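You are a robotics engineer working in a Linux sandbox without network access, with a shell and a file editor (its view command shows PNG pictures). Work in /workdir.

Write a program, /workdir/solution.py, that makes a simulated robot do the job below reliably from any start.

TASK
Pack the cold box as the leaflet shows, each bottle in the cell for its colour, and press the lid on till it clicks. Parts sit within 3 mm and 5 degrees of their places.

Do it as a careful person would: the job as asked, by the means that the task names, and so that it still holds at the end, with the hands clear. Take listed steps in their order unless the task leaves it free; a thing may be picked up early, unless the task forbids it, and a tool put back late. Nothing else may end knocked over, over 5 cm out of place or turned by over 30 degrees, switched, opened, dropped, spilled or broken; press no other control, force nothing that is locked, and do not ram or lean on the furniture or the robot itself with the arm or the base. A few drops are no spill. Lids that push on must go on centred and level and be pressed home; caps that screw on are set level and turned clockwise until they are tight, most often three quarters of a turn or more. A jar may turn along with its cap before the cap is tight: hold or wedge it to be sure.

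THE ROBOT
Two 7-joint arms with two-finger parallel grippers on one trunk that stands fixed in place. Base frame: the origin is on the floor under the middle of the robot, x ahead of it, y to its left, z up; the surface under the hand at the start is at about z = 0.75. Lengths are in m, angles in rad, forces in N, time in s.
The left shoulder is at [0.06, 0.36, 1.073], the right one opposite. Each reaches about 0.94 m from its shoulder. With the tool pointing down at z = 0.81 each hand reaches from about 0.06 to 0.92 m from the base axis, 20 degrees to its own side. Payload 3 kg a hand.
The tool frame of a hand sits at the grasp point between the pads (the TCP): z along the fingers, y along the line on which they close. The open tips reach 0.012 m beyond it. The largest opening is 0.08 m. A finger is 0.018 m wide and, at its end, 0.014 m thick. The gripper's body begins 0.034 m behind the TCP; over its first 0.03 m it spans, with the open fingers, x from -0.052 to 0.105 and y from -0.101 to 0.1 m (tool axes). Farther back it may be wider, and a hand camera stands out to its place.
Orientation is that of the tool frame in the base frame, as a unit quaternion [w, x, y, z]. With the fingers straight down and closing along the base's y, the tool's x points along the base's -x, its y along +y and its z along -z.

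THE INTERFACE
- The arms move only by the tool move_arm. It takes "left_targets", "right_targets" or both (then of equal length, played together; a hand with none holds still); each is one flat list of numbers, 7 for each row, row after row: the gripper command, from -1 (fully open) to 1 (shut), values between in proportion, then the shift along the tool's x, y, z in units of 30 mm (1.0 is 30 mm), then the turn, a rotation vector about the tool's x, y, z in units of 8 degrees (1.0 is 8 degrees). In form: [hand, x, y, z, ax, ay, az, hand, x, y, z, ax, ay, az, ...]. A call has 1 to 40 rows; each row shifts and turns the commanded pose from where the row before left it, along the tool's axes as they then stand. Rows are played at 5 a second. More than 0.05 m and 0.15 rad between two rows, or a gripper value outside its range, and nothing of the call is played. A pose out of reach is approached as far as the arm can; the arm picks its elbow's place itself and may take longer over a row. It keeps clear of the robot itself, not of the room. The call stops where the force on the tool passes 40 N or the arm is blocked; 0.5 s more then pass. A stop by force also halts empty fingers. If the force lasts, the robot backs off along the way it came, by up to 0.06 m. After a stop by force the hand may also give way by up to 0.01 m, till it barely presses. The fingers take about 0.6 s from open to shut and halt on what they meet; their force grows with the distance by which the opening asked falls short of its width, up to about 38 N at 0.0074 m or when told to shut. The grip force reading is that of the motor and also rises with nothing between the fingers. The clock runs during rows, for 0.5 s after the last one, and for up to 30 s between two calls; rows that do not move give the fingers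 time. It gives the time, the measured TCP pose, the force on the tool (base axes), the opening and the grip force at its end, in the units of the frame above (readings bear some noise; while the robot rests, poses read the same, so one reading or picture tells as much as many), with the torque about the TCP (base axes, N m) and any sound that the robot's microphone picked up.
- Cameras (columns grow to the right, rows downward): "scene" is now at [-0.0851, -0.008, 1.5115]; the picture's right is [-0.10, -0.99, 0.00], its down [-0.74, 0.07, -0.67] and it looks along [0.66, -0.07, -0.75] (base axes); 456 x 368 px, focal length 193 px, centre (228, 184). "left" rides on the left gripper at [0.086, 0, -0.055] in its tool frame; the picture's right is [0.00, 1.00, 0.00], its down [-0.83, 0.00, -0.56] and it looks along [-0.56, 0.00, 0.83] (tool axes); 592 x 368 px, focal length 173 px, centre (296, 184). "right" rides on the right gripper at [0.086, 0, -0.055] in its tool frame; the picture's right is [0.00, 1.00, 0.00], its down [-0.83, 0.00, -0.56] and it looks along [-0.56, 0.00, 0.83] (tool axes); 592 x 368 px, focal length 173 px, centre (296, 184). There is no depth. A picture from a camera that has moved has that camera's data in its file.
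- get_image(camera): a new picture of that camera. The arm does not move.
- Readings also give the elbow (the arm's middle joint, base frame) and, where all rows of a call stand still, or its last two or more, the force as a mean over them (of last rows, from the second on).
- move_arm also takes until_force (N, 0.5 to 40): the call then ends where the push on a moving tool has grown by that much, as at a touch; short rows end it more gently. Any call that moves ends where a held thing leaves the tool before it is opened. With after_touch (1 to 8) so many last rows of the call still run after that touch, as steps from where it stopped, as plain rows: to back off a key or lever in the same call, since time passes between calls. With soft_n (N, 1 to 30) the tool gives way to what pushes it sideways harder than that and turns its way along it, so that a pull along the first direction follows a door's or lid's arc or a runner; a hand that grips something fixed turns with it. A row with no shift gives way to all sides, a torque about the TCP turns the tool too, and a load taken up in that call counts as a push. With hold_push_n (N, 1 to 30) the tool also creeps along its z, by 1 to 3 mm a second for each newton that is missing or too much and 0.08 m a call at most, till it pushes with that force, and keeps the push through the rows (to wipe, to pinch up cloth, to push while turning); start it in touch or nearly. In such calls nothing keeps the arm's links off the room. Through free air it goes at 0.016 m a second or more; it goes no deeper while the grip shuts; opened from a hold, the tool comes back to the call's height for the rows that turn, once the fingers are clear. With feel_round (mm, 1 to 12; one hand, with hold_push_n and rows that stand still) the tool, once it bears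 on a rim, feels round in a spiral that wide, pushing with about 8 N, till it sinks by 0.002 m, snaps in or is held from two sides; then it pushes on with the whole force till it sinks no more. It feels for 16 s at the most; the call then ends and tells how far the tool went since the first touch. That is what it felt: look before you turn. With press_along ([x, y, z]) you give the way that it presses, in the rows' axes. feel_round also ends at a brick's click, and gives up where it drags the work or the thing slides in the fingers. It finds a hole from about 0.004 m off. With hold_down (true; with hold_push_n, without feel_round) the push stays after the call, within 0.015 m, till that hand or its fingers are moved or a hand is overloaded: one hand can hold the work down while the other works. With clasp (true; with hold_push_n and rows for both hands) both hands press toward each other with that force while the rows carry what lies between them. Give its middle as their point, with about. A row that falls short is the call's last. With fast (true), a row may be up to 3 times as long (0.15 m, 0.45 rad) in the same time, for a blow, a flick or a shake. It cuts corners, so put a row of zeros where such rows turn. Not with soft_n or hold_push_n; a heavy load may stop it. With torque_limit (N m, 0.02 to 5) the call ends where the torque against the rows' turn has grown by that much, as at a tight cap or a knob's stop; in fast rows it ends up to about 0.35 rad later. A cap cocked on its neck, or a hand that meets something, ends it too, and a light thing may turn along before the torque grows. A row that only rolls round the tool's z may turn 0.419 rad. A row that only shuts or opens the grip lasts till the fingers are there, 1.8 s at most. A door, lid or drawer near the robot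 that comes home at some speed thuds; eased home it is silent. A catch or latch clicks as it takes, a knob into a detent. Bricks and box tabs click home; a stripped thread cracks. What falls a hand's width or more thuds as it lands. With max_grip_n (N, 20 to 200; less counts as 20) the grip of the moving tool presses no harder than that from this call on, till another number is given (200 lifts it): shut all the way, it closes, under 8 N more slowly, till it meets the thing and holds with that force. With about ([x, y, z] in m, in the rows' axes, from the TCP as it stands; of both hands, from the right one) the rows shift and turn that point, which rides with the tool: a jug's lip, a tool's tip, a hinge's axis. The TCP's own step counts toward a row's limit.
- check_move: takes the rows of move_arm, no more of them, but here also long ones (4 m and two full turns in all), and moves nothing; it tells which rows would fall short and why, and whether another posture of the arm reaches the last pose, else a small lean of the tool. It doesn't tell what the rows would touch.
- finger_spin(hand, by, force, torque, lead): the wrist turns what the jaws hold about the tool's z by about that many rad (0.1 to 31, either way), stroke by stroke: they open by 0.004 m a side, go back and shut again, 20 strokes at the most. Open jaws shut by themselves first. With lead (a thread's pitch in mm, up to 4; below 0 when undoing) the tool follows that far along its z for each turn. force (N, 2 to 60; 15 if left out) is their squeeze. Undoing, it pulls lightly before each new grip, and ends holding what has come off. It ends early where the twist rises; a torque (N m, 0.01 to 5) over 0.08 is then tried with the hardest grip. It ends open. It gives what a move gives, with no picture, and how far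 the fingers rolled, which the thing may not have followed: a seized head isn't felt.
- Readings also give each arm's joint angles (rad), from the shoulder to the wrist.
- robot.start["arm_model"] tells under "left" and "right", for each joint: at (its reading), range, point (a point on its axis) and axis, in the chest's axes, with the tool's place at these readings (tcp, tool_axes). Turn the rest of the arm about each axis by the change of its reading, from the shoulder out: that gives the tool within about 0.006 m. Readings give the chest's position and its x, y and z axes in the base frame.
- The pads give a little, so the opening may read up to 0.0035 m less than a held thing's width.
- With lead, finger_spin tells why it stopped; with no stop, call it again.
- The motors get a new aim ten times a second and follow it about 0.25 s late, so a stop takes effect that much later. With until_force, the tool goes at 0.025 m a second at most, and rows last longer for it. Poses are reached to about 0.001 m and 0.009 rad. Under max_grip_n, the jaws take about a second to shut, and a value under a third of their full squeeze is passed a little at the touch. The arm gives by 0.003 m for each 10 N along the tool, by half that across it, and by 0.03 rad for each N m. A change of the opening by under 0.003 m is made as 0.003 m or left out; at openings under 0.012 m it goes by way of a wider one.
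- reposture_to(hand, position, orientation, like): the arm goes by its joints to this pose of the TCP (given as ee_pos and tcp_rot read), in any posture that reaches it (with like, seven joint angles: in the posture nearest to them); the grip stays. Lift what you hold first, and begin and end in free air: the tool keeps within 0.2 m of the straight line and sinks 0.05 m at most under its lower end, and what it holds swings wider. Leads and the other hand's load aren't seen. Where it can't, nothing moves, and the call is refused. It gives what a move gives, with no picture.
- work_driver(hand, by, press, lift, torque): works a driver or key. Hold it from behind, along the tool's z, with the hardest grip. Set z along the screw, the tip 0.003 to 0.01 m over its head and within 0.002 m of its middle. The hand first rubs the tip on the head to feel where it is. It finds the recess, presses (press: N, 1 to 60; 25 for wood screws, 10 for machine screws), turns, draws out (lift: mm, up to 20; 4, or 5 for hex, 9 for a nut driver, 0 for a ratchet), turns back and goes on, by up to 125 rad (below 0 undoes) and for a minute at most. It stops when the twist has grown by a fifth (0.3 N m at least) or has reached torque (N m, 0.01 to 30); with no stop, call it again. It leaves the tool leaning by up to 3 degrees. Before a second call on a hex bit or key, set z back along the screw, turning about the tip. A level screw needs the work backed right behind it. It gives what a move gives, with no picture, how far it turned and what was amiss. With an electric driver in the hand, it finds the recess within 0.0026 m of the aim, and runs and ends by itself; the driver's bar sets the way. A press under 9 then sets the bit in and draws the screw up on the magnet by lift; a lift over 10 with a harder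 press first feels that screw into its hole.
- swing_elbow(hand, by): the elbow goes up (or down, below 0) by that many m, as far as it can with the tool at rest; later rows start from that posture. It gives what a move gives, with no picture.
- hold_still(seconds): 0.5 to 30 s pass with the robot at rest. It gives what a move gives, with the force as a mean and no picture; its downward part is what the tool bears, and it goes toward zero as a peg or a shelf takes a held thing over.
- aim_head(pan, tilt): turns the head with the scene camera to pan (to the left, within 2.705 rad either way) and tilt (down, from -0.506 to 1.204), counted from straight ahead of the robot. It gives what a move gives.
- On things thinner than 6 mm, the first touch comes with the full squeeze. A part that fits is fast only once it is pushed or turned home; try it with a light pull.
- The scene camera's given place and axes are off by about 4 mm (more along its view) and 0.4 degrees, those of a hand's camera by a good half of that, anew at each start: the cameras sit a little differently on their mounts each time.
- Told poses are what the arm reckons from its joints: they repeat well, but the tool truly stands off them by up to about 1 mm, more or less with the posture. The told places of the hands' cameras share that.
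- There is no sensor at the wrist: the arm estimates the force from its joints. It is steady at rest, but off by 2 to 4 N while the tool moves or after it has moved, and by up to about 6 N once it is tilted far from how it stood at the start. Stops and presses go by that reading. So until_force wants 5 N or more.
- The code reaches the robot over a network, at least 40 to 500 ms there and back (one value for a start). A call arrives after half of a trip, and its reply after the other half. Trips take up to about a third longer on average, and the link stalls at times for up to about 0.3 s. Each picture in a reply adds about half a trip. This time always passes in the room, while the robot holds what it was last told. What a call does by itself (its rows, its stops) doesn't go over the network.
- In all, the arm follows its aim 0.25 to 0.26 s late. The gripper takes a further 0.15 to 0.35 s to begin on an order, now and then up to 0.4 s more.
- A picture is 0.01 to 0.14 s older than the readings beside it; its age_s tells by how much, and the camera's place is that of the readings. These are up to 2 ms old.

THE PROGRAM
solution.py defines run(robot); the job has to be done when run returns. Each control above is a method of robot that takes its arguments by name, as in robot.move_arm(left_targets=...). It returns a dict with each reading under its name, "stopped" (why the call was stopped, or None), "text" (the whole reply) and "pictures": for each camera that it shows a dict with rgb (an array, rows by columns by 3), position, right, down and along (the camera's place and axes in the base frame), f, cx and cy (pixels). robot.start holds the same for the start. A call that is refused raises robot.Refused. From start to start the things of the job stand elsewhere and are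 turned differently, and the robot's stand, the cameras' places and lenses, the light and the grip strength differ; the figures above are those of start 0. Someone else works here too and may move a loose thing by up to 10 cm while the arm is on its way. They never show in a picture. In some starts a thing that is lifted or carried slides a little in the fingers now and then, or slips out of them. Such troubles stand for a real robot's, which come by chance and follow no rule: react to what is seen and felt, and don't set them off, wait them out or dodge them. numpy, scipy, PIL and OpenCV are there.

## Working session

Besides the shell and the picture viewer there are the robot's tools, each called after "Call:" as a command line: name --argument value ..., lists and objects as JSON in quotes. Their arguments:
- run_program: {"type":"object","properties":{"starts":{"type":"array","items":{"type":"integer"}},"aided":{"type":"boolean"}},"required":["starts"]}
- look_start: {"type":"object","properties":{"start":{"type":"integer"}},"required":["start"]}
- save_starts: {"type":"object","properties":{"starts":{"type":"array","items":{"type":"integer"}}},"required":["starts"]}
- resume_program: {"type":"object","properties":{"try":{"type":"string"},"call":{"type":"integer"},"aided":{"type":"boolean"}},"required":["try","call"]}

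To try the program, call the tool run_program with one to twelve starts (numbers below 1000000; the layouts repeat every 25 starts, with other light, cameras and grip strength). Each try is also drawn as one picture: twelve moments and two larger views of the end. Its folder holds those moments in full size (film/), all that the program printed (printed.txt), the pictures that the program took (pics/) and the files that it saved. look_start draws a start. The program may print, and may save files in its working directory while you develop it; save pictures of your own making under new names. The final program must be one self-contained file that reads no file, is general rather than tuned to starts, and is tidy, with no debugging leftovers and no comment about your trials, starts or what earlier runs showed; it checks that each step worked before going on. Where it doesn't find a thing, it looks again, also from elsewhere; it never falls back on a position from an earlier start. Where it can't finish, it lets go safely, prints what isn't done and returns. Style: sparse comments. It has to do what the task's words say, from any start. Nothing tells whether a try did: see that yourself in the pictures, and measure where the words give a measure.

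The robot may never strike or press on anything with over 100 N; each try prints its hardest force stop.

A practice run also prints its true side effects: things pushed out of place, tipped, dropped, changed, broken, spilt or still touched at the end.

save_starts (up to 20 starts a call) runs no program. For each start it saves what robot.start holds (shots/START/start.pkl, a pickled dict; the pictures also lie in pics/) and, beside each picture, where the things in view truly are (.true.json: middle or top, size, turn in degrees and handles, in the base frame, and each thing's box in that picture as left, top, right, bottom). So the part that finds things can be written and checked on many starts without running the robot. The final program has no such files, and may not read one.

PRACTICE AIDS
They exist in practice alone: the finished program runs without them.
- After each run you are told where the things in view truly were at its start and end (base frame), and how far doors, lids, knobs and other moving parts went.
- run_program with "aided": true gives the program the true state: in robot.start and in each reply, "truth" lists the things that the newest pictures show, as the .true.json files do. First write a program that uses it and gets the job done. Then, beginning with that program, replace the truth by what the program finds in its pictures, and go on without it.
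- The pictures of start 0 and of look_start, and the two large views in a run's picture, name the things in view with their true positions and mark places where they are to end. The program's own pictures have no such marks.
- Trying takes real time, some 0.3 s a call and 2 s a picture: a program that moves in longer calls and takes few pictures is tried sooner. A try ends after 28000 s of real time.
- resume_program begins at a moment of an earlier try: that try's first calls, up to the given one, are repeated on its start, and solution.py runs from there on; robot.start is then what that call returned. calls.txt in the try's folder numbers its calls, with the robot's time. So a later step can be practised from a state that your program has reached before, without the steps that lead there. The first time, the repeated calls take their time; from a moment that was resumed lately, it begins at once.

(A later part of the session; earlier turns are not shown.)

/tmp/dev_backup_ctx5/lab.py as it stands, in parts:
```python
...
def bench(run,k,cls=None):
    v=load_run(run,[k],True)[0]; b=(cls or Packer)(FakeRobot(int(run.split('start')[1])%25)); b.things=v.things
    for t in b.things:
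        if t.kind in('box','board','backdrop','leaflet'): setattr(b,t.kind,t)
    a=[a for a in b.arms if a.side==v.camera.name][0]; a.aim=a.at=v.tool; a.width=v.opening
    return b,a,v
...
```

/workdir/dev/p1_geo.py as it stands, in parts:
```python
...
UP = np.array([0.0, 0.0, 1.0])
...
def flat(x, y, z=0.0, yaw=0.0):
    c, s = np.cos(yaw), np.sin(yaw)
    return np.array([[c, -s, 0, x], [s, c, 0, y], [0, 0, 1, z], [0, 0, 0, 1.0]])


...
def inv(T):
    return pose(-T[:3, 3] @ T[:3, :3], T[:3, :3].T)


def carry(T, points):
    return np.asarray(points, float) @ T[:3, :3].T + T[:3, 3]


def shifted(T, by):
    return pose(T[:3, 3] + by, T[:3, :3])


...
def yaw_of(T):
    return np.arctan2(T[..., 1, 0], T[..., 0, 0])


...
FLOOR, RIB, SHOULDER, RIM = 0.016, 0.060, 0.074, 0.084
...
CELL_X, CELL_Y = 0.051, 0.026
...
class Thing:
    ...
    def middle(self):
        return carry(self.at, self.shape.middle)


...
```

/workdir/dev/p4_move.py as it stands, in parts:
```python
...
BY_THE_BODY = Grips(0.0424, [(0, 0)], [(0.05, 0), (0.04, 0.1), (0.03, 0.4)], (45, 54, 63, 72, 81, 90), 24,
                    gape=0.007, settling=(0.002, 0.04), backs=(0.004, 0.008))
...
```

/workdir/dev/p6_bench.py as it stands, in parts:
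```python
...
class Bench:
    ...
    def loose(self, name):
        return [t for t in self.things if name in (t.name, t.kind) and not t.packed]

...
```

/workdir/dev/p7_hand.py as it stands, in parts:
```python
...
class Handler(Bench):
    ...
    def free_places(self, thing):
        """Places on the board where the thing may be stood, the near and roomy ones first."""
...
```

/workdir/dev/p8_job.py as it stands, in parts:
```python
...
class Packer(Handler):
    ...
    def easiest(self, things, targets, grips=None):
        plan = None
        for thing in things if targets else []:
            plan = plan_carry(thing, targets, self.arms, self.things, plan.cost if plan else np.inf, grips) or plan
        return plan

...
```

```bash
cd /workdir/dev; cat p2_arm.py p6_bench.py; cat res.py x.py lab.py
```

```text
# ---------------------------------------------------------------- arms

EYE = pose((0.086, 0, -0.055), np.array([[0, 1, 0], [-0.8268, 0, -0.5624], [-0.5624, 0, 0.8268]]).T)
WIDE = 0.08
PARKED = 0.6
OUT_OF_REACH = 'out of reach'
ROW_UNITS = np.repeat([0.03, np.radians(8)], 3)
SCATTER = np.diag(np.repeat([0.001, 0.005], 3) ** 2)
PALM = np.vstack([skin(-0.021, 0.021, -0.101, 0.101, -0.050, -0.0345, 0.011),
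                  skin(-0.032, 0.032, -0.104, 0.104, -0.125, -0.058, 0.023),
                  skin(-0.052, -0.03, -0.017, 0.017, -0.085, -0.041, 0.012),
                  skin(0.068, 0.105, -0.018, 0.018, -0.075, -0.036, 0.013),
                  skin(0.03, 0.07, -0.008, 0.008, -0.095, -0.062, 0.02)])
FINGER = np.array([(x, y, z) for z, w, y0, y1 in ((0.012, 0.009, 0.002, 0.014), (0.003, 0.009, 0, 0.015),
                                                  (-0.007, 0.0095, 0.002, 0.016), (-0.017, 0.0105, 0.008, 0.022),
                                                  (-0.027, 0.0105, 0.012, 0.027))
                   for x in (-w, 0, w) for y in (y0, (y0 + y1) / 2, y1)])


def hand_points(opening):
    finger = FINGER + (0, opening / 2, 0)
    return np.vstack([PALM, finger, finger * (1, -1, 1)])


class Arm:
    def __init__(self, robot, side):
        self.robot, self.side = robot, side
        self.sign = 1 if side == 'left' else -1
        start = robot.start
        model = start['arm_model'][side]
        chest = pose(start['chest position'], np.array(start['chest axes'], float).T)
        self.zero, self.range = np.array(model['at']), np.array(model['range'])
        self.points = carry(chest, model['point'])
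        self.axes = unit(np.array(model['axis']) @ chest[:3, :3].T)
        self.tool = chest @ pose(model['tcp'], np.array(model['tool_axes']).T)
        self.shoulder = self.points[0]
        self.keep_out = Thing('arm', flat(*self.shoulder * (1, -1, 1), -PARKED * self.sign))
        self.shunned = []
        self.camera = Camera(side)
        self.heard = ''
        self.read(start)
        self.aim, self.doubt = self.at, SCATTER
        self.width = WIDE
        self.load = self.grips = self.hold = self.origin = None
        self.parked = False

    def read(self, reply):
        w, x, y, z = reply[self.side + '_tcp_rot']
        self.at = pose(reply[self.side + '_ee_pos'], Rotation.from_quat([x, y, z, w]).as_matrix())
        self.joints = np.array(reply[self.side + '_joint angles'])
        self.force = np.array(reply[self.side + '_ft_force'])  #DEV
        self.opening = reply[self.side + '_opening']
        self.reply = reply
        self.heard += str(reply.get('heard', ''))

    def chain(self, q):
        """Tool axes and place, joint points and joint axes for rows of joint angles."""
        R, p = np.tile(np.eye(3), (len(q), 1, 1)), np.zeros((len(q), 3))
        points, axes = [], []
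        for i in range(7):
            points.append(R @ self.points[i] + p)
            axes.append(R @ self.axes[i])
            R = R @ turn((q[:, i:i + 1] - self.zero[i]) * self.axes[i])
            p = points[-1] - R @ self.points[i]
        return R @ self.tool[:3, :3], R @ self.tool[:3, 3] + p, np.stack(points, 1), np.stack(axes, 1)

    def bearing(self, position):
        d = np.asarray(position) - self.shoulder
        return np.arctan2(d[..., 1], d[..., 0])

    def split(self, T):
        """The lean of tool poses, and their heading as the wrist gets there."""
        lean = swing_to(-T[..., :3, 2])
        centre = self.bearing(T[..., :3, 3]) + self.sign * self.range[6].mean()
        return lean, centre + wrap(yaw_of(turn(-lean) @ T[..., :3, :3] @ DOWN) - centre)

    def solve(self, poses):
        """Joint angles for tool poses with the elbow up, and how awkward each is (inf: out of reach)."""
        poses = np.array(poses)
        bearing = self.bearing(poses[:, :3, 3])
        q = np.tile([0, 0.5, 0, 1.7, 0, 0.95, 0.0], (len(poses), 1))
        q[:, 0] = -self.sign * bearing
        q[:, 6] = self.sign * (self.split(poses)[1] - bearing)
        free = [0, 1, 3, 4, 5, 6]
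        for _ in range(16):
            R, p, points, axes = self.chain(q)
            miss = np.c_[poses[:, :3, 3] - p, 0.3 * turn_of(poses[:, :3, :3] @ R.transpose(0, 2, 1))]
            J = np.concatenate([np.cross(axes, p[:, None] - points), 0.3 * axes], 2)[:, free]
            step = np.linalg.solve(J @ J.transpose(0, 2, 1) + 1e-4 * np.eye(6), J @ miss[..., None])[..., 0]
            q[:, free] += step / np.maximum(1, np.abs(step).max(1, keepdims=True) / 0.4)
            q[:, 3] = np.maximum(q[:, 3], 0.6)
        room = np.minimum(q - self.range[:, 0], self.range[:, 1] - q).min(1)
        cost = (4 * np.maximum(0, 1.1 - q[:, 3]) ** 2 + 6 * np.maximum(0, 0.5 - q[:, 5]) ** 2
                + 3 * np.maximum(0, 0.5 - room) ** 2 + 0.15 * q[:, 4] ** 2 + 0.03 * q[:, 6] ** 2
                + 4 * np.maximum(0, q[:, 3] - 2.4) * np.abs(q[:, 4]))
        for T in self.shunned:
            cost += 3 * (np.abs(poses - T)[:, :3] * (1, 1, 1, 5) < 0.35).all((1, 2))
        cost[(np.linalg.norm(miss, axis=1) > 0.0005) | (room < 0.04) | (q[:, 5] < 0.15)] = np.inf
        return q, cost

    def effort(self, poses):
        """How awkward each pose of an array is; fingers that point upward are ruled out."""
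        costs = np.full(poses.shape[:-2], np.inf)
        downward = poses[..., 2, 2] < 0.05
        if downward.any():
            costs[downward] = self.solve(poses[downward])[1]
        return costs

    def links(self, q):
        """Balls that cover the forearm and the wrist, for rows of joint angles: middles and radii."""
        _, tip, points, axes = self.chain(q)
        elbow, wrist, flange = points[:, 3], points[:, 5], points[:, 6]
        balls = [(elbow + t * (wrist - elbow), 0.065) for t in (0, 0.25, 0.5, 0.75)]
        balls += [(wrist + t * axes[:, 5], 0.055) for t in (-0.06, 0, 0.06)]
        balls += [(flange + t * unit(flange - tip), 0.05) for t in (0.035, 0.08, 0.13)]
        return np.vstack([b[0] for b in balls]), np.repeat([b[1] for b in balls], len(q))

    def is_contorted(self):
        """Whether the joints have strayed far from the posture that solve() reckons with."""
        q = self.solve([self.at])[0][0]
        planned, real = self.chain(np.array([q, self.joints]))[2][:, 3]
        twisted = np.abs(q - self.joints)[[2, 4]].max() > 1.3
        return np.linalg.norm(planned - real) > 0.15 or twisted or self.is_flipped()

    def is_flipped(self):
        """Whether the wrist is bent backward, where it soon comes to its end."""
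        return self.joints[5] < 0.05

    def home(self, way=PARKED, out=0.38):
        way *= self.sign
        return pose(self.shoulder + (out * np.cos(way), out * np.sin(way), 0), tool_axes(way))

    def straighten(self):
        """Brings strayed joints back to the usual posture, in hops up and home. Tells whether it got there."""
        home = self.home()
        if self.at[2, 3] < home[2, 3] - 0.1:
            self.move(raised(self.aim, 0.04), until_force=12)
        first, usual, start = self.joints, self.solve([home])[0][0], self.at[:3, 3]
        for share in np.linspace(0, 1, int(np.abs(usual - first).max() / 0.4) + 3)[1:]:
            q = first + share * (usual - first)
            arch = 0.08 * np.sin(np.pi * share) * UP
            place = start + (home[:3, 3] - start) * (share, share, min(1, 4 * share)) + arch
            for _ in range(20):
                q = np.clip(q, *(self.range + (0.08, -0.08)).T)
                (R,), (p,), (points,), (axes,) = self.chain(q[None])
                J = np.cross(axes, p - points)
                q = q + J @ np.linalg.solve(J.T @ J + 0.01 * np.eye(3), place - p)
            x, y, z, w = Rotation.from_matrix(R).as_quat().tolist()
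            try:
                self.read(self.robot.reposture_to(hand=self.side, position=p.tolist(), orientation=[w, x, y, z],
                                                  like=q.tolist()))
                dev('hop', q * 10, self.joints * 10, self.at[:3, 3] * 1e3, np.degrees(np.arccos(np.clip(-R[2, 2], -1, 1))), self.reply['stopped'])  #DEV
            except self.robot.Refused:
                continue
            if self.reply['stopped']:
                break
        self.aim, self.doubt = self.at, SCATTER
        dev('STRAIGHTENED', self.side, self.joints * 10)  #DEV
        return not self.short_of(home, 0.03)

    def between(self, A, B, step=0.04, angle=0.13):
        """Poses from A (left out) to B, turning the way round that the wrist allows."""
        (lean0, heading0), (lean1, heading1) = self.split(A), self.split(B)
        swept = np.linalg.norm(lean1 - lean0) + abs(heading1 - heading0)
        n = int(max(1, np.ceil(np.linalg.norm(B[:3, 3] - A[:3, 3]) / step), np.ceil(swept / angle)))
        return [pose(A[:3, 3] + t * (B[:3, 3] - A[:3, 3]),
                     turn(lean0 + t * (lean1 - lean0)) @ tool_axes(heading0 + t * (heading1 - heading0)))
                for t in np.arange(1, n + 1) / n]

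    def play(self, poses, **options):
        """Leads the tool through the poses. Returns why it was stopped, or None."""
        grip = float(np.clip(1 - 2 * self.width / WIDE, -1, 1))
        for first in range(0, len(poses), 40):
            way = [self.aim, *poses[first:first + 40]]
            steps = [untwist(inv(A) @ B) / ROW_UNITS for A, B in zip(way, way[1:])]
            rows = [float(v) for step in steps for v in (grip, *step)]
            self.read(self.robot.move_arm(**{self.side + '_targets': rows}, **options))
            stopped = self.reply['stopped'] or (OUT_OF_REACH if 'out of reach' in self.reply['text'] else None)
            self.track(way, stopped or '', free=not options)
            if stopped or self.short_of(way[-1], 0.02):
                return stopped or OUT_OF_REACH
        return None

    def track(self, way, stopped, free):
        """Keeps account of the commanded pose, about which the measured one scatters.

        An error in its axes shows as a drift over a long way, so a Kalman filter follows both.
        """
        row = re.search(r"row (\d+).*on the row's line", stopped)
        drift = np.eye(6)
        drift[:3, 3:] = np.cross(way[-1][:3, 3] - way[0][:3, 3], np.eye(3))
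        self.doubt = drift @ self.doubt @ drift.T + 0.01 * SCATTER
        if row:
            A, B = way[int(row[1]) - 1:][:2]
            line = B[:3, 3] - A[:3, 3]
            share = np.clip(line @ (self.at[:3, 3] - A[:3, 3]) / (line @ line + 1e-12), 0, 1)
            self.aim = A @ twist(share * untwist(inv(A) @ B))
            self.doubt[:3, :3] += SCATTER[:3, :3]
        elif stopped or self.short_of(way[-1], 0.015):
            self.aim, self.doubt = self.at, SCATTER
        elif not free or np.allclose(way[0], way[-1]):
            self.aim = way[-1]
        else:
            dev_off(self, way[-1], untwist(inv(way[-1]) @ self.at), way[0])  #DEV
            miss = np.r_[self.at[:3, 3] - way[-1][:3, 3], turn_of(self.at[:3, :3] @ way[-1][:3, :3].T)]
            gain = self.doubt @ np.linalg.inv(self.doubt + SCATTER)
            error, self.doubt = gain @ miss, self.doubt - gain @ self.doubt
            self.aim = pose(way[-1][:3, 3] + error[:3], turn(error[3:]) @ way[-1][:3, :3])

    def move(self, *goals, step=0.04, **options):
        poses = [self.aim]
        for goal in goals:
            poses += poses[1:][-1:] + self.between(poses[-1], goal, step)
        return self.play(poses[1:], **options)

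    def feel(self, poses, firmer=0):
        """Plays the poses till the tool touches something. The force reads less surely when the tool is tilted."""
        return self.play(poses, until_force=float(11 - 5 * self.aim[2, 2] ** 2 + firmer))

    def short_of(self, T, slack=0.006):
        off = untwist(inv(T) @ self.at)
        return np.linalg.norm(off[:3]) > slack or np.linalg.norm(off[3:]) > 6 * slack

    def jaws(self, width):
        self.width = width
        self.play([self.aim] * 3)

    def rest(self):
        self.read(self.robot.hold_still(seconds=0.5))


# ---------------------------------------------------------------- the workplace

# Ways to look at the box: the angle to the side, distance and slant.
BOX_SIGHTS = [[(-0.8, 0.24, 0.5), (0, 0.34, 0.5), (0.8, 0.24, 0.5)], [(0.4, 0.3, 0.3), (-0.4, 0.3, 0.7)]]
# Places on the board to look at: x, y, distance, heading and slant.
BOTTLE_SIGHTS = [(0.2, -0.06, 0.3, 1.1, 0.3), (0.3, 0, 0.38, 1.57, 0.6), (0.42, -0.05, 0.3, 2.4, 0.35),
                 (0.3, 0.07, 0.28, 1.57, 0.1)]
FURTHER_SIGHTS = [[(0.5, 0, 0.3, 1.57, 0.2), (0.35, -0.15, 0.28, 2.6, 0.1), (0.1, -0.1, 0.3, 2.6, 0.3)],
                  [(-0.1, -0.1, 0.32, 1.57, 0.3), (-0.3, -0.05, 0.32, 2.6, 0.4), (-0.25, 0, 0.35, 1.57, 0.6)]]
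LID_SIGHTS = [[(-0.31, -0.06, 0.3, 1.7, 0.45), (-0.31, -0.06, 0.28, 2.8, 0.45)],
              [(-0.25, -0.06, 0.4, 2.2, 0.7), (-0.25, -0.06, 0.4, 1.4, 0.4)],
              [(0.3, -0.05, 0.4, 1.57, 0.4), (0.2, -0.05, 0.4, 2.4, 0.4)]]


class Bench:
    """What the robot knows of the things in front of it, and how it moves and looks among them."""

    def __init__(self, robot):
        self.robot = robot
        self.arms = [Arm(robot, side) for side in ('left', 'right')]
        self.head = Camera('scene')
        self.things = []
        self.box = self.board = self.backdrop = self.leaflet = None

    def others(self, *left_out):
        return [t for t in self.things if t not in left_out]

    def place_of(self, x, y, z=0.0, yaw=0.0):
        return self.board.at @ flat(x, y, z, yaw)

    def nearest_arm(self, point):
        return min(self.arms, key=lambda arm: abs(np.linalg.norm((point - arm.shoulder)[:2]) - 0.5))

    def route(self, arm, goal):
        points = hand_points(arm.width)
        if arm.load:
            points = np.vstack([points, carry(arm.hold, arm.load.shape.hull)])
        return find_route(arm, arm.aim, goal, points, self.others(arm.load))

    def follow(self, arm, stops, again=True):
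        """Travels along a route, with the other arm out of the way. If the joints stray, it starts afresh."""
        for other in self.arms:
            if other is not arm and not other.parked:
                self.park(other)
        arm.parked, goal = False, stops[-1]
        stopped = arm.move(*stops)
        if not stopped and arm.short_of(goal, 0.004):
            stopped = arm.move(goal)
        dev_joints(arm)  #DEV
        if not stopped and (arm.short_of(goal) or arm.is_flipped()):
            stopped = OUT_OF_REACH
        if stopped == OUT_OF_REACH:
            if arm.is_contorted():
                self.park(arm)
                if again:
                    return self.travel(arm, goal, again=False)
            arm.shunned.append(goal)
        if stopped:
            raise Trouble(f'the {arm.side} hand did not get through ({stopped})')

    def travel(self, arm, goal, again=True):
        stops = self.route(arm, goal)
        if stops is None:
            arm.shunned.append(goal)
            raise Trouble(f'no free way for the {arm.side} hand')
        self.follow(arm, stops, again)

    def park(self, arm):
        for way, out in ((PARKED, 0.38), (PARKED + 0.15, 0.42), (PARKED, 0.44), (PARKED, 0.38)):
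            home = arm.home(way, out)
            stops = None if arm.is_flipped() else self.route(arm, home)
            arm.parked = bool(stops) and not arm.move(*stops)
            if arm.is_contorted():
                arm.parked = arm.straighten()
            if arm.parked:
                return
            arm.move(shifted(arm.aim, 0.03 * unit(home[:3, 3] - arm.aim[:3, 3]) + 0.02 * UP), until_force=10)
        raise Trouble(f'the {arm.side} hand does not get out of the way')

    def snap(self, arm):
        return View(self.robot.get_image(camera=arm.side)['pictures'][arm.side], arm.camera, arm.opening)

    def look(self, arm, point, distance, heading, slant):
        """A list with a view of the point, or an empty one where the arm has no way to look there."""
        if arm.is_contorted():
            self.park(arm)
        points, tried = hand_points(arm.width), 0
        for T in viewpoints(arm, point, distance, heading, slant):
            if clearance([T], points, self.things) > 0.035 and arm_clearance(arm, [T], self.things) > 0.035:
                stops, tried = self.route(arm, T), tried + 1
                if stops:
                    self.follow(arm, stops)
                    return [self.snap(arm)]
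                if tried > 6:
                    break
        return []

    def look_round(self, sights, arm=None):
        """Views of places on the board, each given as x, y, distance, heading and slant."""
        views = []
        for x, y, distance, heading, slant in sights:
            point = self.place_of(x, y, 0.04)[:3, 3]
            arm = arm or self.nearest_arm(point)
            self.get_ready(arm)
            views += self.look(arm, point, distance, yaw_of(self.board.at) + heading, slant)
        return views

    def start_views(self):
        pictures = self.robot.start['pictures']
        return [View(pictures['scene'], self.head)] + [View(pictures[a.side], a.camera, a.opening) for a in self.arms]

    def locate_board(self):
        views = self.start_views()
        for pan in (0.0, 0.5, -0.5, 1.0, None):
            (score, guess), *_ = find_board(views, TABLE)
            fit = Fit(SHAPES['box'], guess, (0.012, 0.012, 0.001, 0, 0, 0.025), views)
            dev('board', score, fit.match)  #DEV
            if score > 1.2:
                self.box, self.board, self.backdrop = (Thing(k, fit.at) for k in ('box', 'board', 'backdrop'))
                self.things = [self.box, self.board, self.backdrop]
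                return
            if pan is not None:
                for arm in self.arms:
                    if not arm.parked:
                        self.park(arm)
                self.robot.aim_head(pan=pan, tilt=0.75)
                views.append(View(self.robot.get_image(camera='scene')['pictures']['scene'], self.head))
        raise Trouble('the box is not in sight')

    def get_ready(self, arm):
        """Calibrates the arm's camera on the box, unless that is done. Returns the views that it took."""
        views = []
        middle = self.box.middle()
        for sights, least_match in zip(BOX_SIGHTS, (0.78, 0.6)):
            if arm.camera.known:
                break
            for aside, distance, slant in sights:
                views += self.look(arm, middle, distance, arm.bearing(middle) + aside, slant)
            if len(views) > 1:
                fit = calibrate(self.box, views, self.others(self.box))
                arm.camera.known = fit.match > least_match
                if arm.camera.known:
                    self.box.at = fit.at
        if not arm.camera.known:
            raise Trouble(f'the {arm.side} camera does not make out the box')
        return views

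    def survey(self):
        """Finds everything, and returns the leaflet's cells for the bottles."""
        self.locate_board()
        unseen = Thing('leaflet', self.place_of(0.35, 0.18))
        self.things.append(unseen)
        arm = self.nearest_arm(self.place_of(0.3, 0)[:3, 3])
        views = self.get_ready(arm)
        self.board.at = self.backdrop.at = self.box.at
        self.things += [Thing(kind, self.place_of(x, y, 0, yaw)) for kind, x, y, yaw in HOLDERS]
        views += self.look_round(BOTTLE_SIGHTS, arm)
        self.things.remove(unseen)
        cells = self.study_leaflet(arm, views)
        self.seek_bottles([colour for *_, colour in cells], views)
        self.seek_lid()
        return cells

    def study_leaflet(self, arm, views):
        for distance, aside in ((0.2, 0), (0.17, 0.3), (0.25, -0.3)):
            fit = find_leaflet(self.board, views, self.others(self.leaflet))
            self.leaflet = self.leaflet or Thing('leaflet', fit.at)
            self.leaflet.at, self.things = fit.at, self.others(self.leaflet) + [self.leaflet]
            steps = carry(fit.at @ SLANT, (0, -0.02, 0))
            for view in self.look(arm, steps, distance, yaw_of(fit.at) + np.pi / 2 + aside, 0.85):
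                views.append(view)
                self.leaflet.at = Fit(self.leaflet.shape, fit.at, (0.004, 0.004, 0.003, 0.02, 0.003, 0.02), views[-4:],
                                      self.others(self.leaflet)).at
                cells = read_leaflet(self.leaflet, view)
                if cells:
                    return cells
        raise Trouble('the leaflet cannot be read')

    def loose(self, name):
        return [t for t in self.things if name in (t.name, t.kind) and not t.packed]

    def seek_bottles(self, wanted, views):
        """Finds the loose bottles, looking from more places while one of the wanted colours is missing."""
        views = list(views)
        for sights in ([], *FURTHER_SIGHTS):
            views += self.look_round(sights)
            self.things = self.others(*self.loose('bottle'))
            self.things += find_bottles(self.board, views, self.things, wanted)
            missing = list(wanted)
            for bottle in self.loose('bottle'):
                missing.remove(bottle.colour)
            if all([self.pick_out(Thing('bottle', None, colour), views) for colour in missing]):
                return

    def pick_out(self, thing, views):
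        """Adds a missing thing to those that are known, if the views show it."""
        fit = find_fallen(thing, self.board, views, self.things)
        if fit: dev('fallen', thing.name, fit.match, fit.count, carry(inv(self.board.at) @ fit.at, thing.shape.middle) * 1e3, (inv(self.board.at) @ fit.at)[:3, 2]); dev_pack(self, thing.kind.split()[-1])  #DEV
        if fit is None or fit.match < 0.7 or fit.count < 60:
            return False
        thing.at = fit.at
        self.things.append(thing)
        return True

    def seek_fallen(self, kind, count, views):
        """Finds the loose ice packs or the logger, looking from more places while one is missing."""
        views = list(views)
        for sights in ([], BOTTLE_SIGHTS, *FURTHER_SIGHTS):
            views += self.look_round(sights)
            for part in self.loose(kind):
                fit = Fit(part.shape, part.at, (0.002, 0.002, 0.001, 0.02, 0.02, 0.02), views, self.others(part))
                dev('still', kind, fit.match, fit.count)  #DEV
                if fit.count > 40 and fit.match < 0.7:
                    self.things.remove(part)
            if all([self.pick_out(Thing(kind, None), views) for _ in range(count - len(self.loose(kind)))]):
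                return

    def seek_lid(self):
        for sights in LID_SIGHTS:
            views = self.look_round(sights)
            self.things = self.others(*self.loose('lid'))
            fit = find_lid(self.board, views, self.things)
            if fit and fit.match > 0.6:
                dev('lid', fit.match, carry(inv(self.board.at), fit.at[:3, 3]) * 1e3, np.degrees(yaw_of(inv(self.board.at) @ fit.at)))  #DEV
                self.things.append(Thing('lid', fit.at))
                return



# ---- development only: go on from a view of an earlier run
def _survey(self):
    import glob
    restore(self, RUN, K)
    d = glob.glob('/workdir/runs/' + RUN)[0]
    k = [int(l.split()[2][1:]) for l in open(d + '/log.txt') if ' read ' in l][0]
    p = _pk.load(open(d + '/v%03d.pkl' % k, 'rb'))
    cam = [a.camera for a in self.arms if a.side == p['name']][0]
    for t in self.things:
        if t.kind in ('bottle', 'ice pack', 'logger', 'long divider', 'short divider') and abs(carry(inv(self.box.at), t.at[:3, 3]) - (0, 0, FLOOR)).dot((0, 0, 1)) < .008 and support(self.board, t.middle()) == FLOOR: t.packed = True
    self.skip = sum(t.packed for t in self.things)
    SETUP(self)
    return read_leaflet(self.leaflet, View(p['picture'], cam, p['opening']))
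_pack = Packer.pack
def _pack2(self, name, cell):
    if self.skip: self.skip -= 1; return
    _pack(self, name, cell)
    self.left = getattr(self, 'left', STEPS_MORE) - 1
    if not self.left: dev('ENOUGH'); raise SystemExit
Packer.survey, Packer.pack = _survey, _pack2
STEPS_MORE = 99
def SETUP(self): pass
RUN, K, STEPS_MORE = '054_start120', 18, 2
_ins = Handler.insert
_offs = [0.003, -0.003]
def _ins2(self, plan, cell):
    _ins(self, plan, cell @ flat(_offs.pop(0) if _offs else 0, 0, 0))
Handler.insert = _ins2
"""dev: load the parts into one namespace"""
import glob,pickle,json,sys,time
for f in sorted(glob.glob('/workdir/dev/p[0-9]_*.py')): exec(compile(open(f).read(),f,'exec'))
from meas import tile
def truth(i):
    t={}
    for c in ['scene','right','left']:
        for x in json.load(open(f'/workdir/shots/{i%25}/pics/000_{c}.true.json'))['things']: t[(x['name'],tuple(x['centre']))]=x
    return list(t.values())
def true_box(i):
    T=truth(i); b=[x for x in T if x['name']=='cold box']
    if b: return flat(*b[0]['centre'][:2],.759,np.radians(b[0]['yaw']))
    b=[x for x in T if x['name']=='long divider'][0]; return flat(*b['centre'][:2],.759,np.radians(b['yaw']))@pose((.03,.124,0))
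def overlay(view,things,others=(),s=3,crop=True):
    im=cv2.resize(np.clip(view.rgb[...,::-1],0,255).astype(np.uint8),None,fx=s,fy=s,interpolation=cv2.INTER_CUBIC); allp=[]
    for t in things:
        _,px,_=visible_edges(view,view.eye,t.shape,t.at,[o for o in others if o is not t and o.kind!='backdrop']); allp.append(px)
        for a in px: cv2.circle(im,(int(a[0]*s),int(a[1]*s)),1,(0,0,255) if t.colour not in('pink','orange') else (255,255,0),-1)
    allp=np.vstack(allp) if allp else []
    if crop and len(allp):
        lo=np.maximum((allp.min(0)-12)*s,0).astype(int); hi=((allp.max(0)+12)*s).astype(int); im=im[lo[1]:hi[1],lo[0]:hi[0]]
    return im[::-1,::-1] if view.opening is not None else im

class FakeRobot:
    def __init__(s,i): s.start=pickle.load(open(f'/workdir/shots/{i}/start.pkl','rb'))
def true_things(i,T=None,B=None):
    B=true_box(i) if B is None else B; out=[Thing('box',B),Thing('board',B),Thing('backdrop',B)]
    for x in (T or truth(i)):
        n=x['name']; c=np.array(x['centre']); y=np.radians(x.get('yaw',0)); t=np.radians(x.get('tilt',0))
        if 'bottle' in n:
            R=np.eye(3)
            if t>.1:
                d=yaw_of(B)+np.pi/2
                R=turn([0,0,d])@turn([0,t,0])
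            out.append(Thing('bottle',pose(c-R[:,2]*.046,R),n.split()[0]))
        elif 'lid' in n: out.append(Thing('lid',flat(c[0],c[1],c[2]-.036,y)))
        elif 'leaflet' in n: out.append(Thing('leaflet',flat(c[0],c[1],.75,yaw_of(B))))
    for n,x,y,yaw in HOLDERS: out.append(Thing(n,B@flat(x,y,0,yaw)))
    return out

np.set_printoptions(suppress=True,linewidth=200)
def dev(*a):
    if VERB: print('   ',*[('%.3g'%v if isinstance(v,(float,np.floating)) else v.round(1) if isinstance(v,np.ndarray) else v) for v in a])
VERB=True
def load_run(run,ks=None,calibrated=False):
    d=glob.glob('/workdir/runs/'+run)[0]; cams={n:Camera(n) for n in('left','right','scene')}; V=[]
    for f in ([d+'/v%03d.pkl'%k for k in ks] if ks is not None else sorted(glob.glob(d+'/v*.pkl'))):
        p=pickle.load(open(f,'rb')); v=View(p['picture'],cams[p['name']],p['opening']); v.truth=p['truth']; V.append(v)
        v.things=[]
        for k,at,c,pk in p['things']: t=Thing(k,at,c); t.packed=pk; v.things.append(t)
        if calibrated: v.camera.mount=p['mount']; v.camera.gains=p['gains']; v.camera.known=True
    return V
def bench(run,k,cls=None):
    v=load_run(run,[k],True)[0]; b=(cls or Packer)(FakeRobot(int(run.split('start')[1])%25)); b.things=v.things
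    for t in b.things:
        if t.kind in('box','board','backdrop','leaflet'): setattr(b,t.kind,t)
    a=[a for a in b.arms if a.side==v.camera.name][0]; a.aim=a.at=v.tool; a.width=v.opening
    return b,a,v
def dev_plan(tag,p,b):
    print(tag,p.thing.name,p.arm.side,(p.style[:3,3]*1e3).round(),'lean %.0f cost %.1f'%(np.degrees(np.arctan2(p.style[0,2],-p.style[2,2])),p.cost),(carry(inv(b.board.at),p.target[:3,3])*1e3).round())
```

```bash
cd /workdir/dev; cat > t50.py <<'E'
from lab import *
for run,k in (('048_start104',100),('025_start32',85)):
    b,a,v=bench(run,k)
    B=b.board.at
    print(run, 'leaflet', (carry(inv(B),b.leaflet.at[:3,3])*1e3).round(), np.degrees(yaw_of(inv(B)@b.leaflet.at)).round(1))
    for t in b.loose('bottle'): print('  ',t.name,(carry(inv(B),t.middle())*1e3).round(),(inv(B)@t.at)[:3,2].round(2))
    bt=max(b.loose('bottle'),key=lambda t:carry(inv(B),t.middle())[1]); T0=bt.at.copy(); y0=carry(inv(B),bt.middle())[1]
    for y,dz in ((y0,0),(.115,0),(.104,0),(.084,.009),(.07,.009),(.055,.009)):
        bt.at=shifted(T0,B[:3,1]*(y-y0)+dz*UP)
        t0=time.time()
        tgt=b.box.at@flat(0,CELL_Y,FLOOR)
        p=b.easiest([bt],[(T,0) for T in b.free_places(bt)[:10]])
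        q=b.easiest([bt],[(T,0) for T in b.free_places(bt)[:10]],BY_THE_BODY)
        print('   y',round(y*1e3),'cap',p and (p.arm.side,round(p.cost,1)),'body',q and (q.arm.side,round(q.cost,1)),round(time.time()-t0,1))
E
python t50.py
```

```text
048_start104 leaflet [347. 232.  -4.] 0.2
   pink bottle [ 376. -206.   45.] [-0.  0.  1.]
   green bottle [318. 123.  11.] [-0.98  0.2  -0.01]
   green bottle [454. -95.  13.] [ 1.    0.02 -0.04]
   yellow bottle [458. -39.  12.] [ 1.   -0.04 -0.01]
   y 123 cap None body None 5.1
   y 115 cap None body None 5.0
   y 104 cap None body None 5.1
   y 84 cap ('left', np.float64(4.4)) body ('left', np.float64(4.7)) 8.0
   y 70 cap ('left', np.float64(4.4)) body ('left', np.float64(4.8)) 11.0
   y 55 cap ('left', np.float64(3.1)) body ('left', np.float64(2.6)) 7.1
025_start32 leaflet [354. 257.  -6.] -0.2
   pink bottle [ 168. -196.   46.] [-0. -0.  1.]
   green bottle [264. 142.  11.] [-0.97  0.23 -0.  ]
   y 142 cap None body None 3.4
   y 115 cap None body None 5.2
   y 104 cap None body None 5.6
   y 84 cap ('right', np.float64(4.2)) body ('right', np.float64(3.6)) 19.6
   y 70 cap ('right', np.float64(4.0)) body ('right', np.float64(3.6)) 25.4
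   y 55 cap ('right', np.float64(3.1)) body ('right', np.float64(2.9)) 9.3
```

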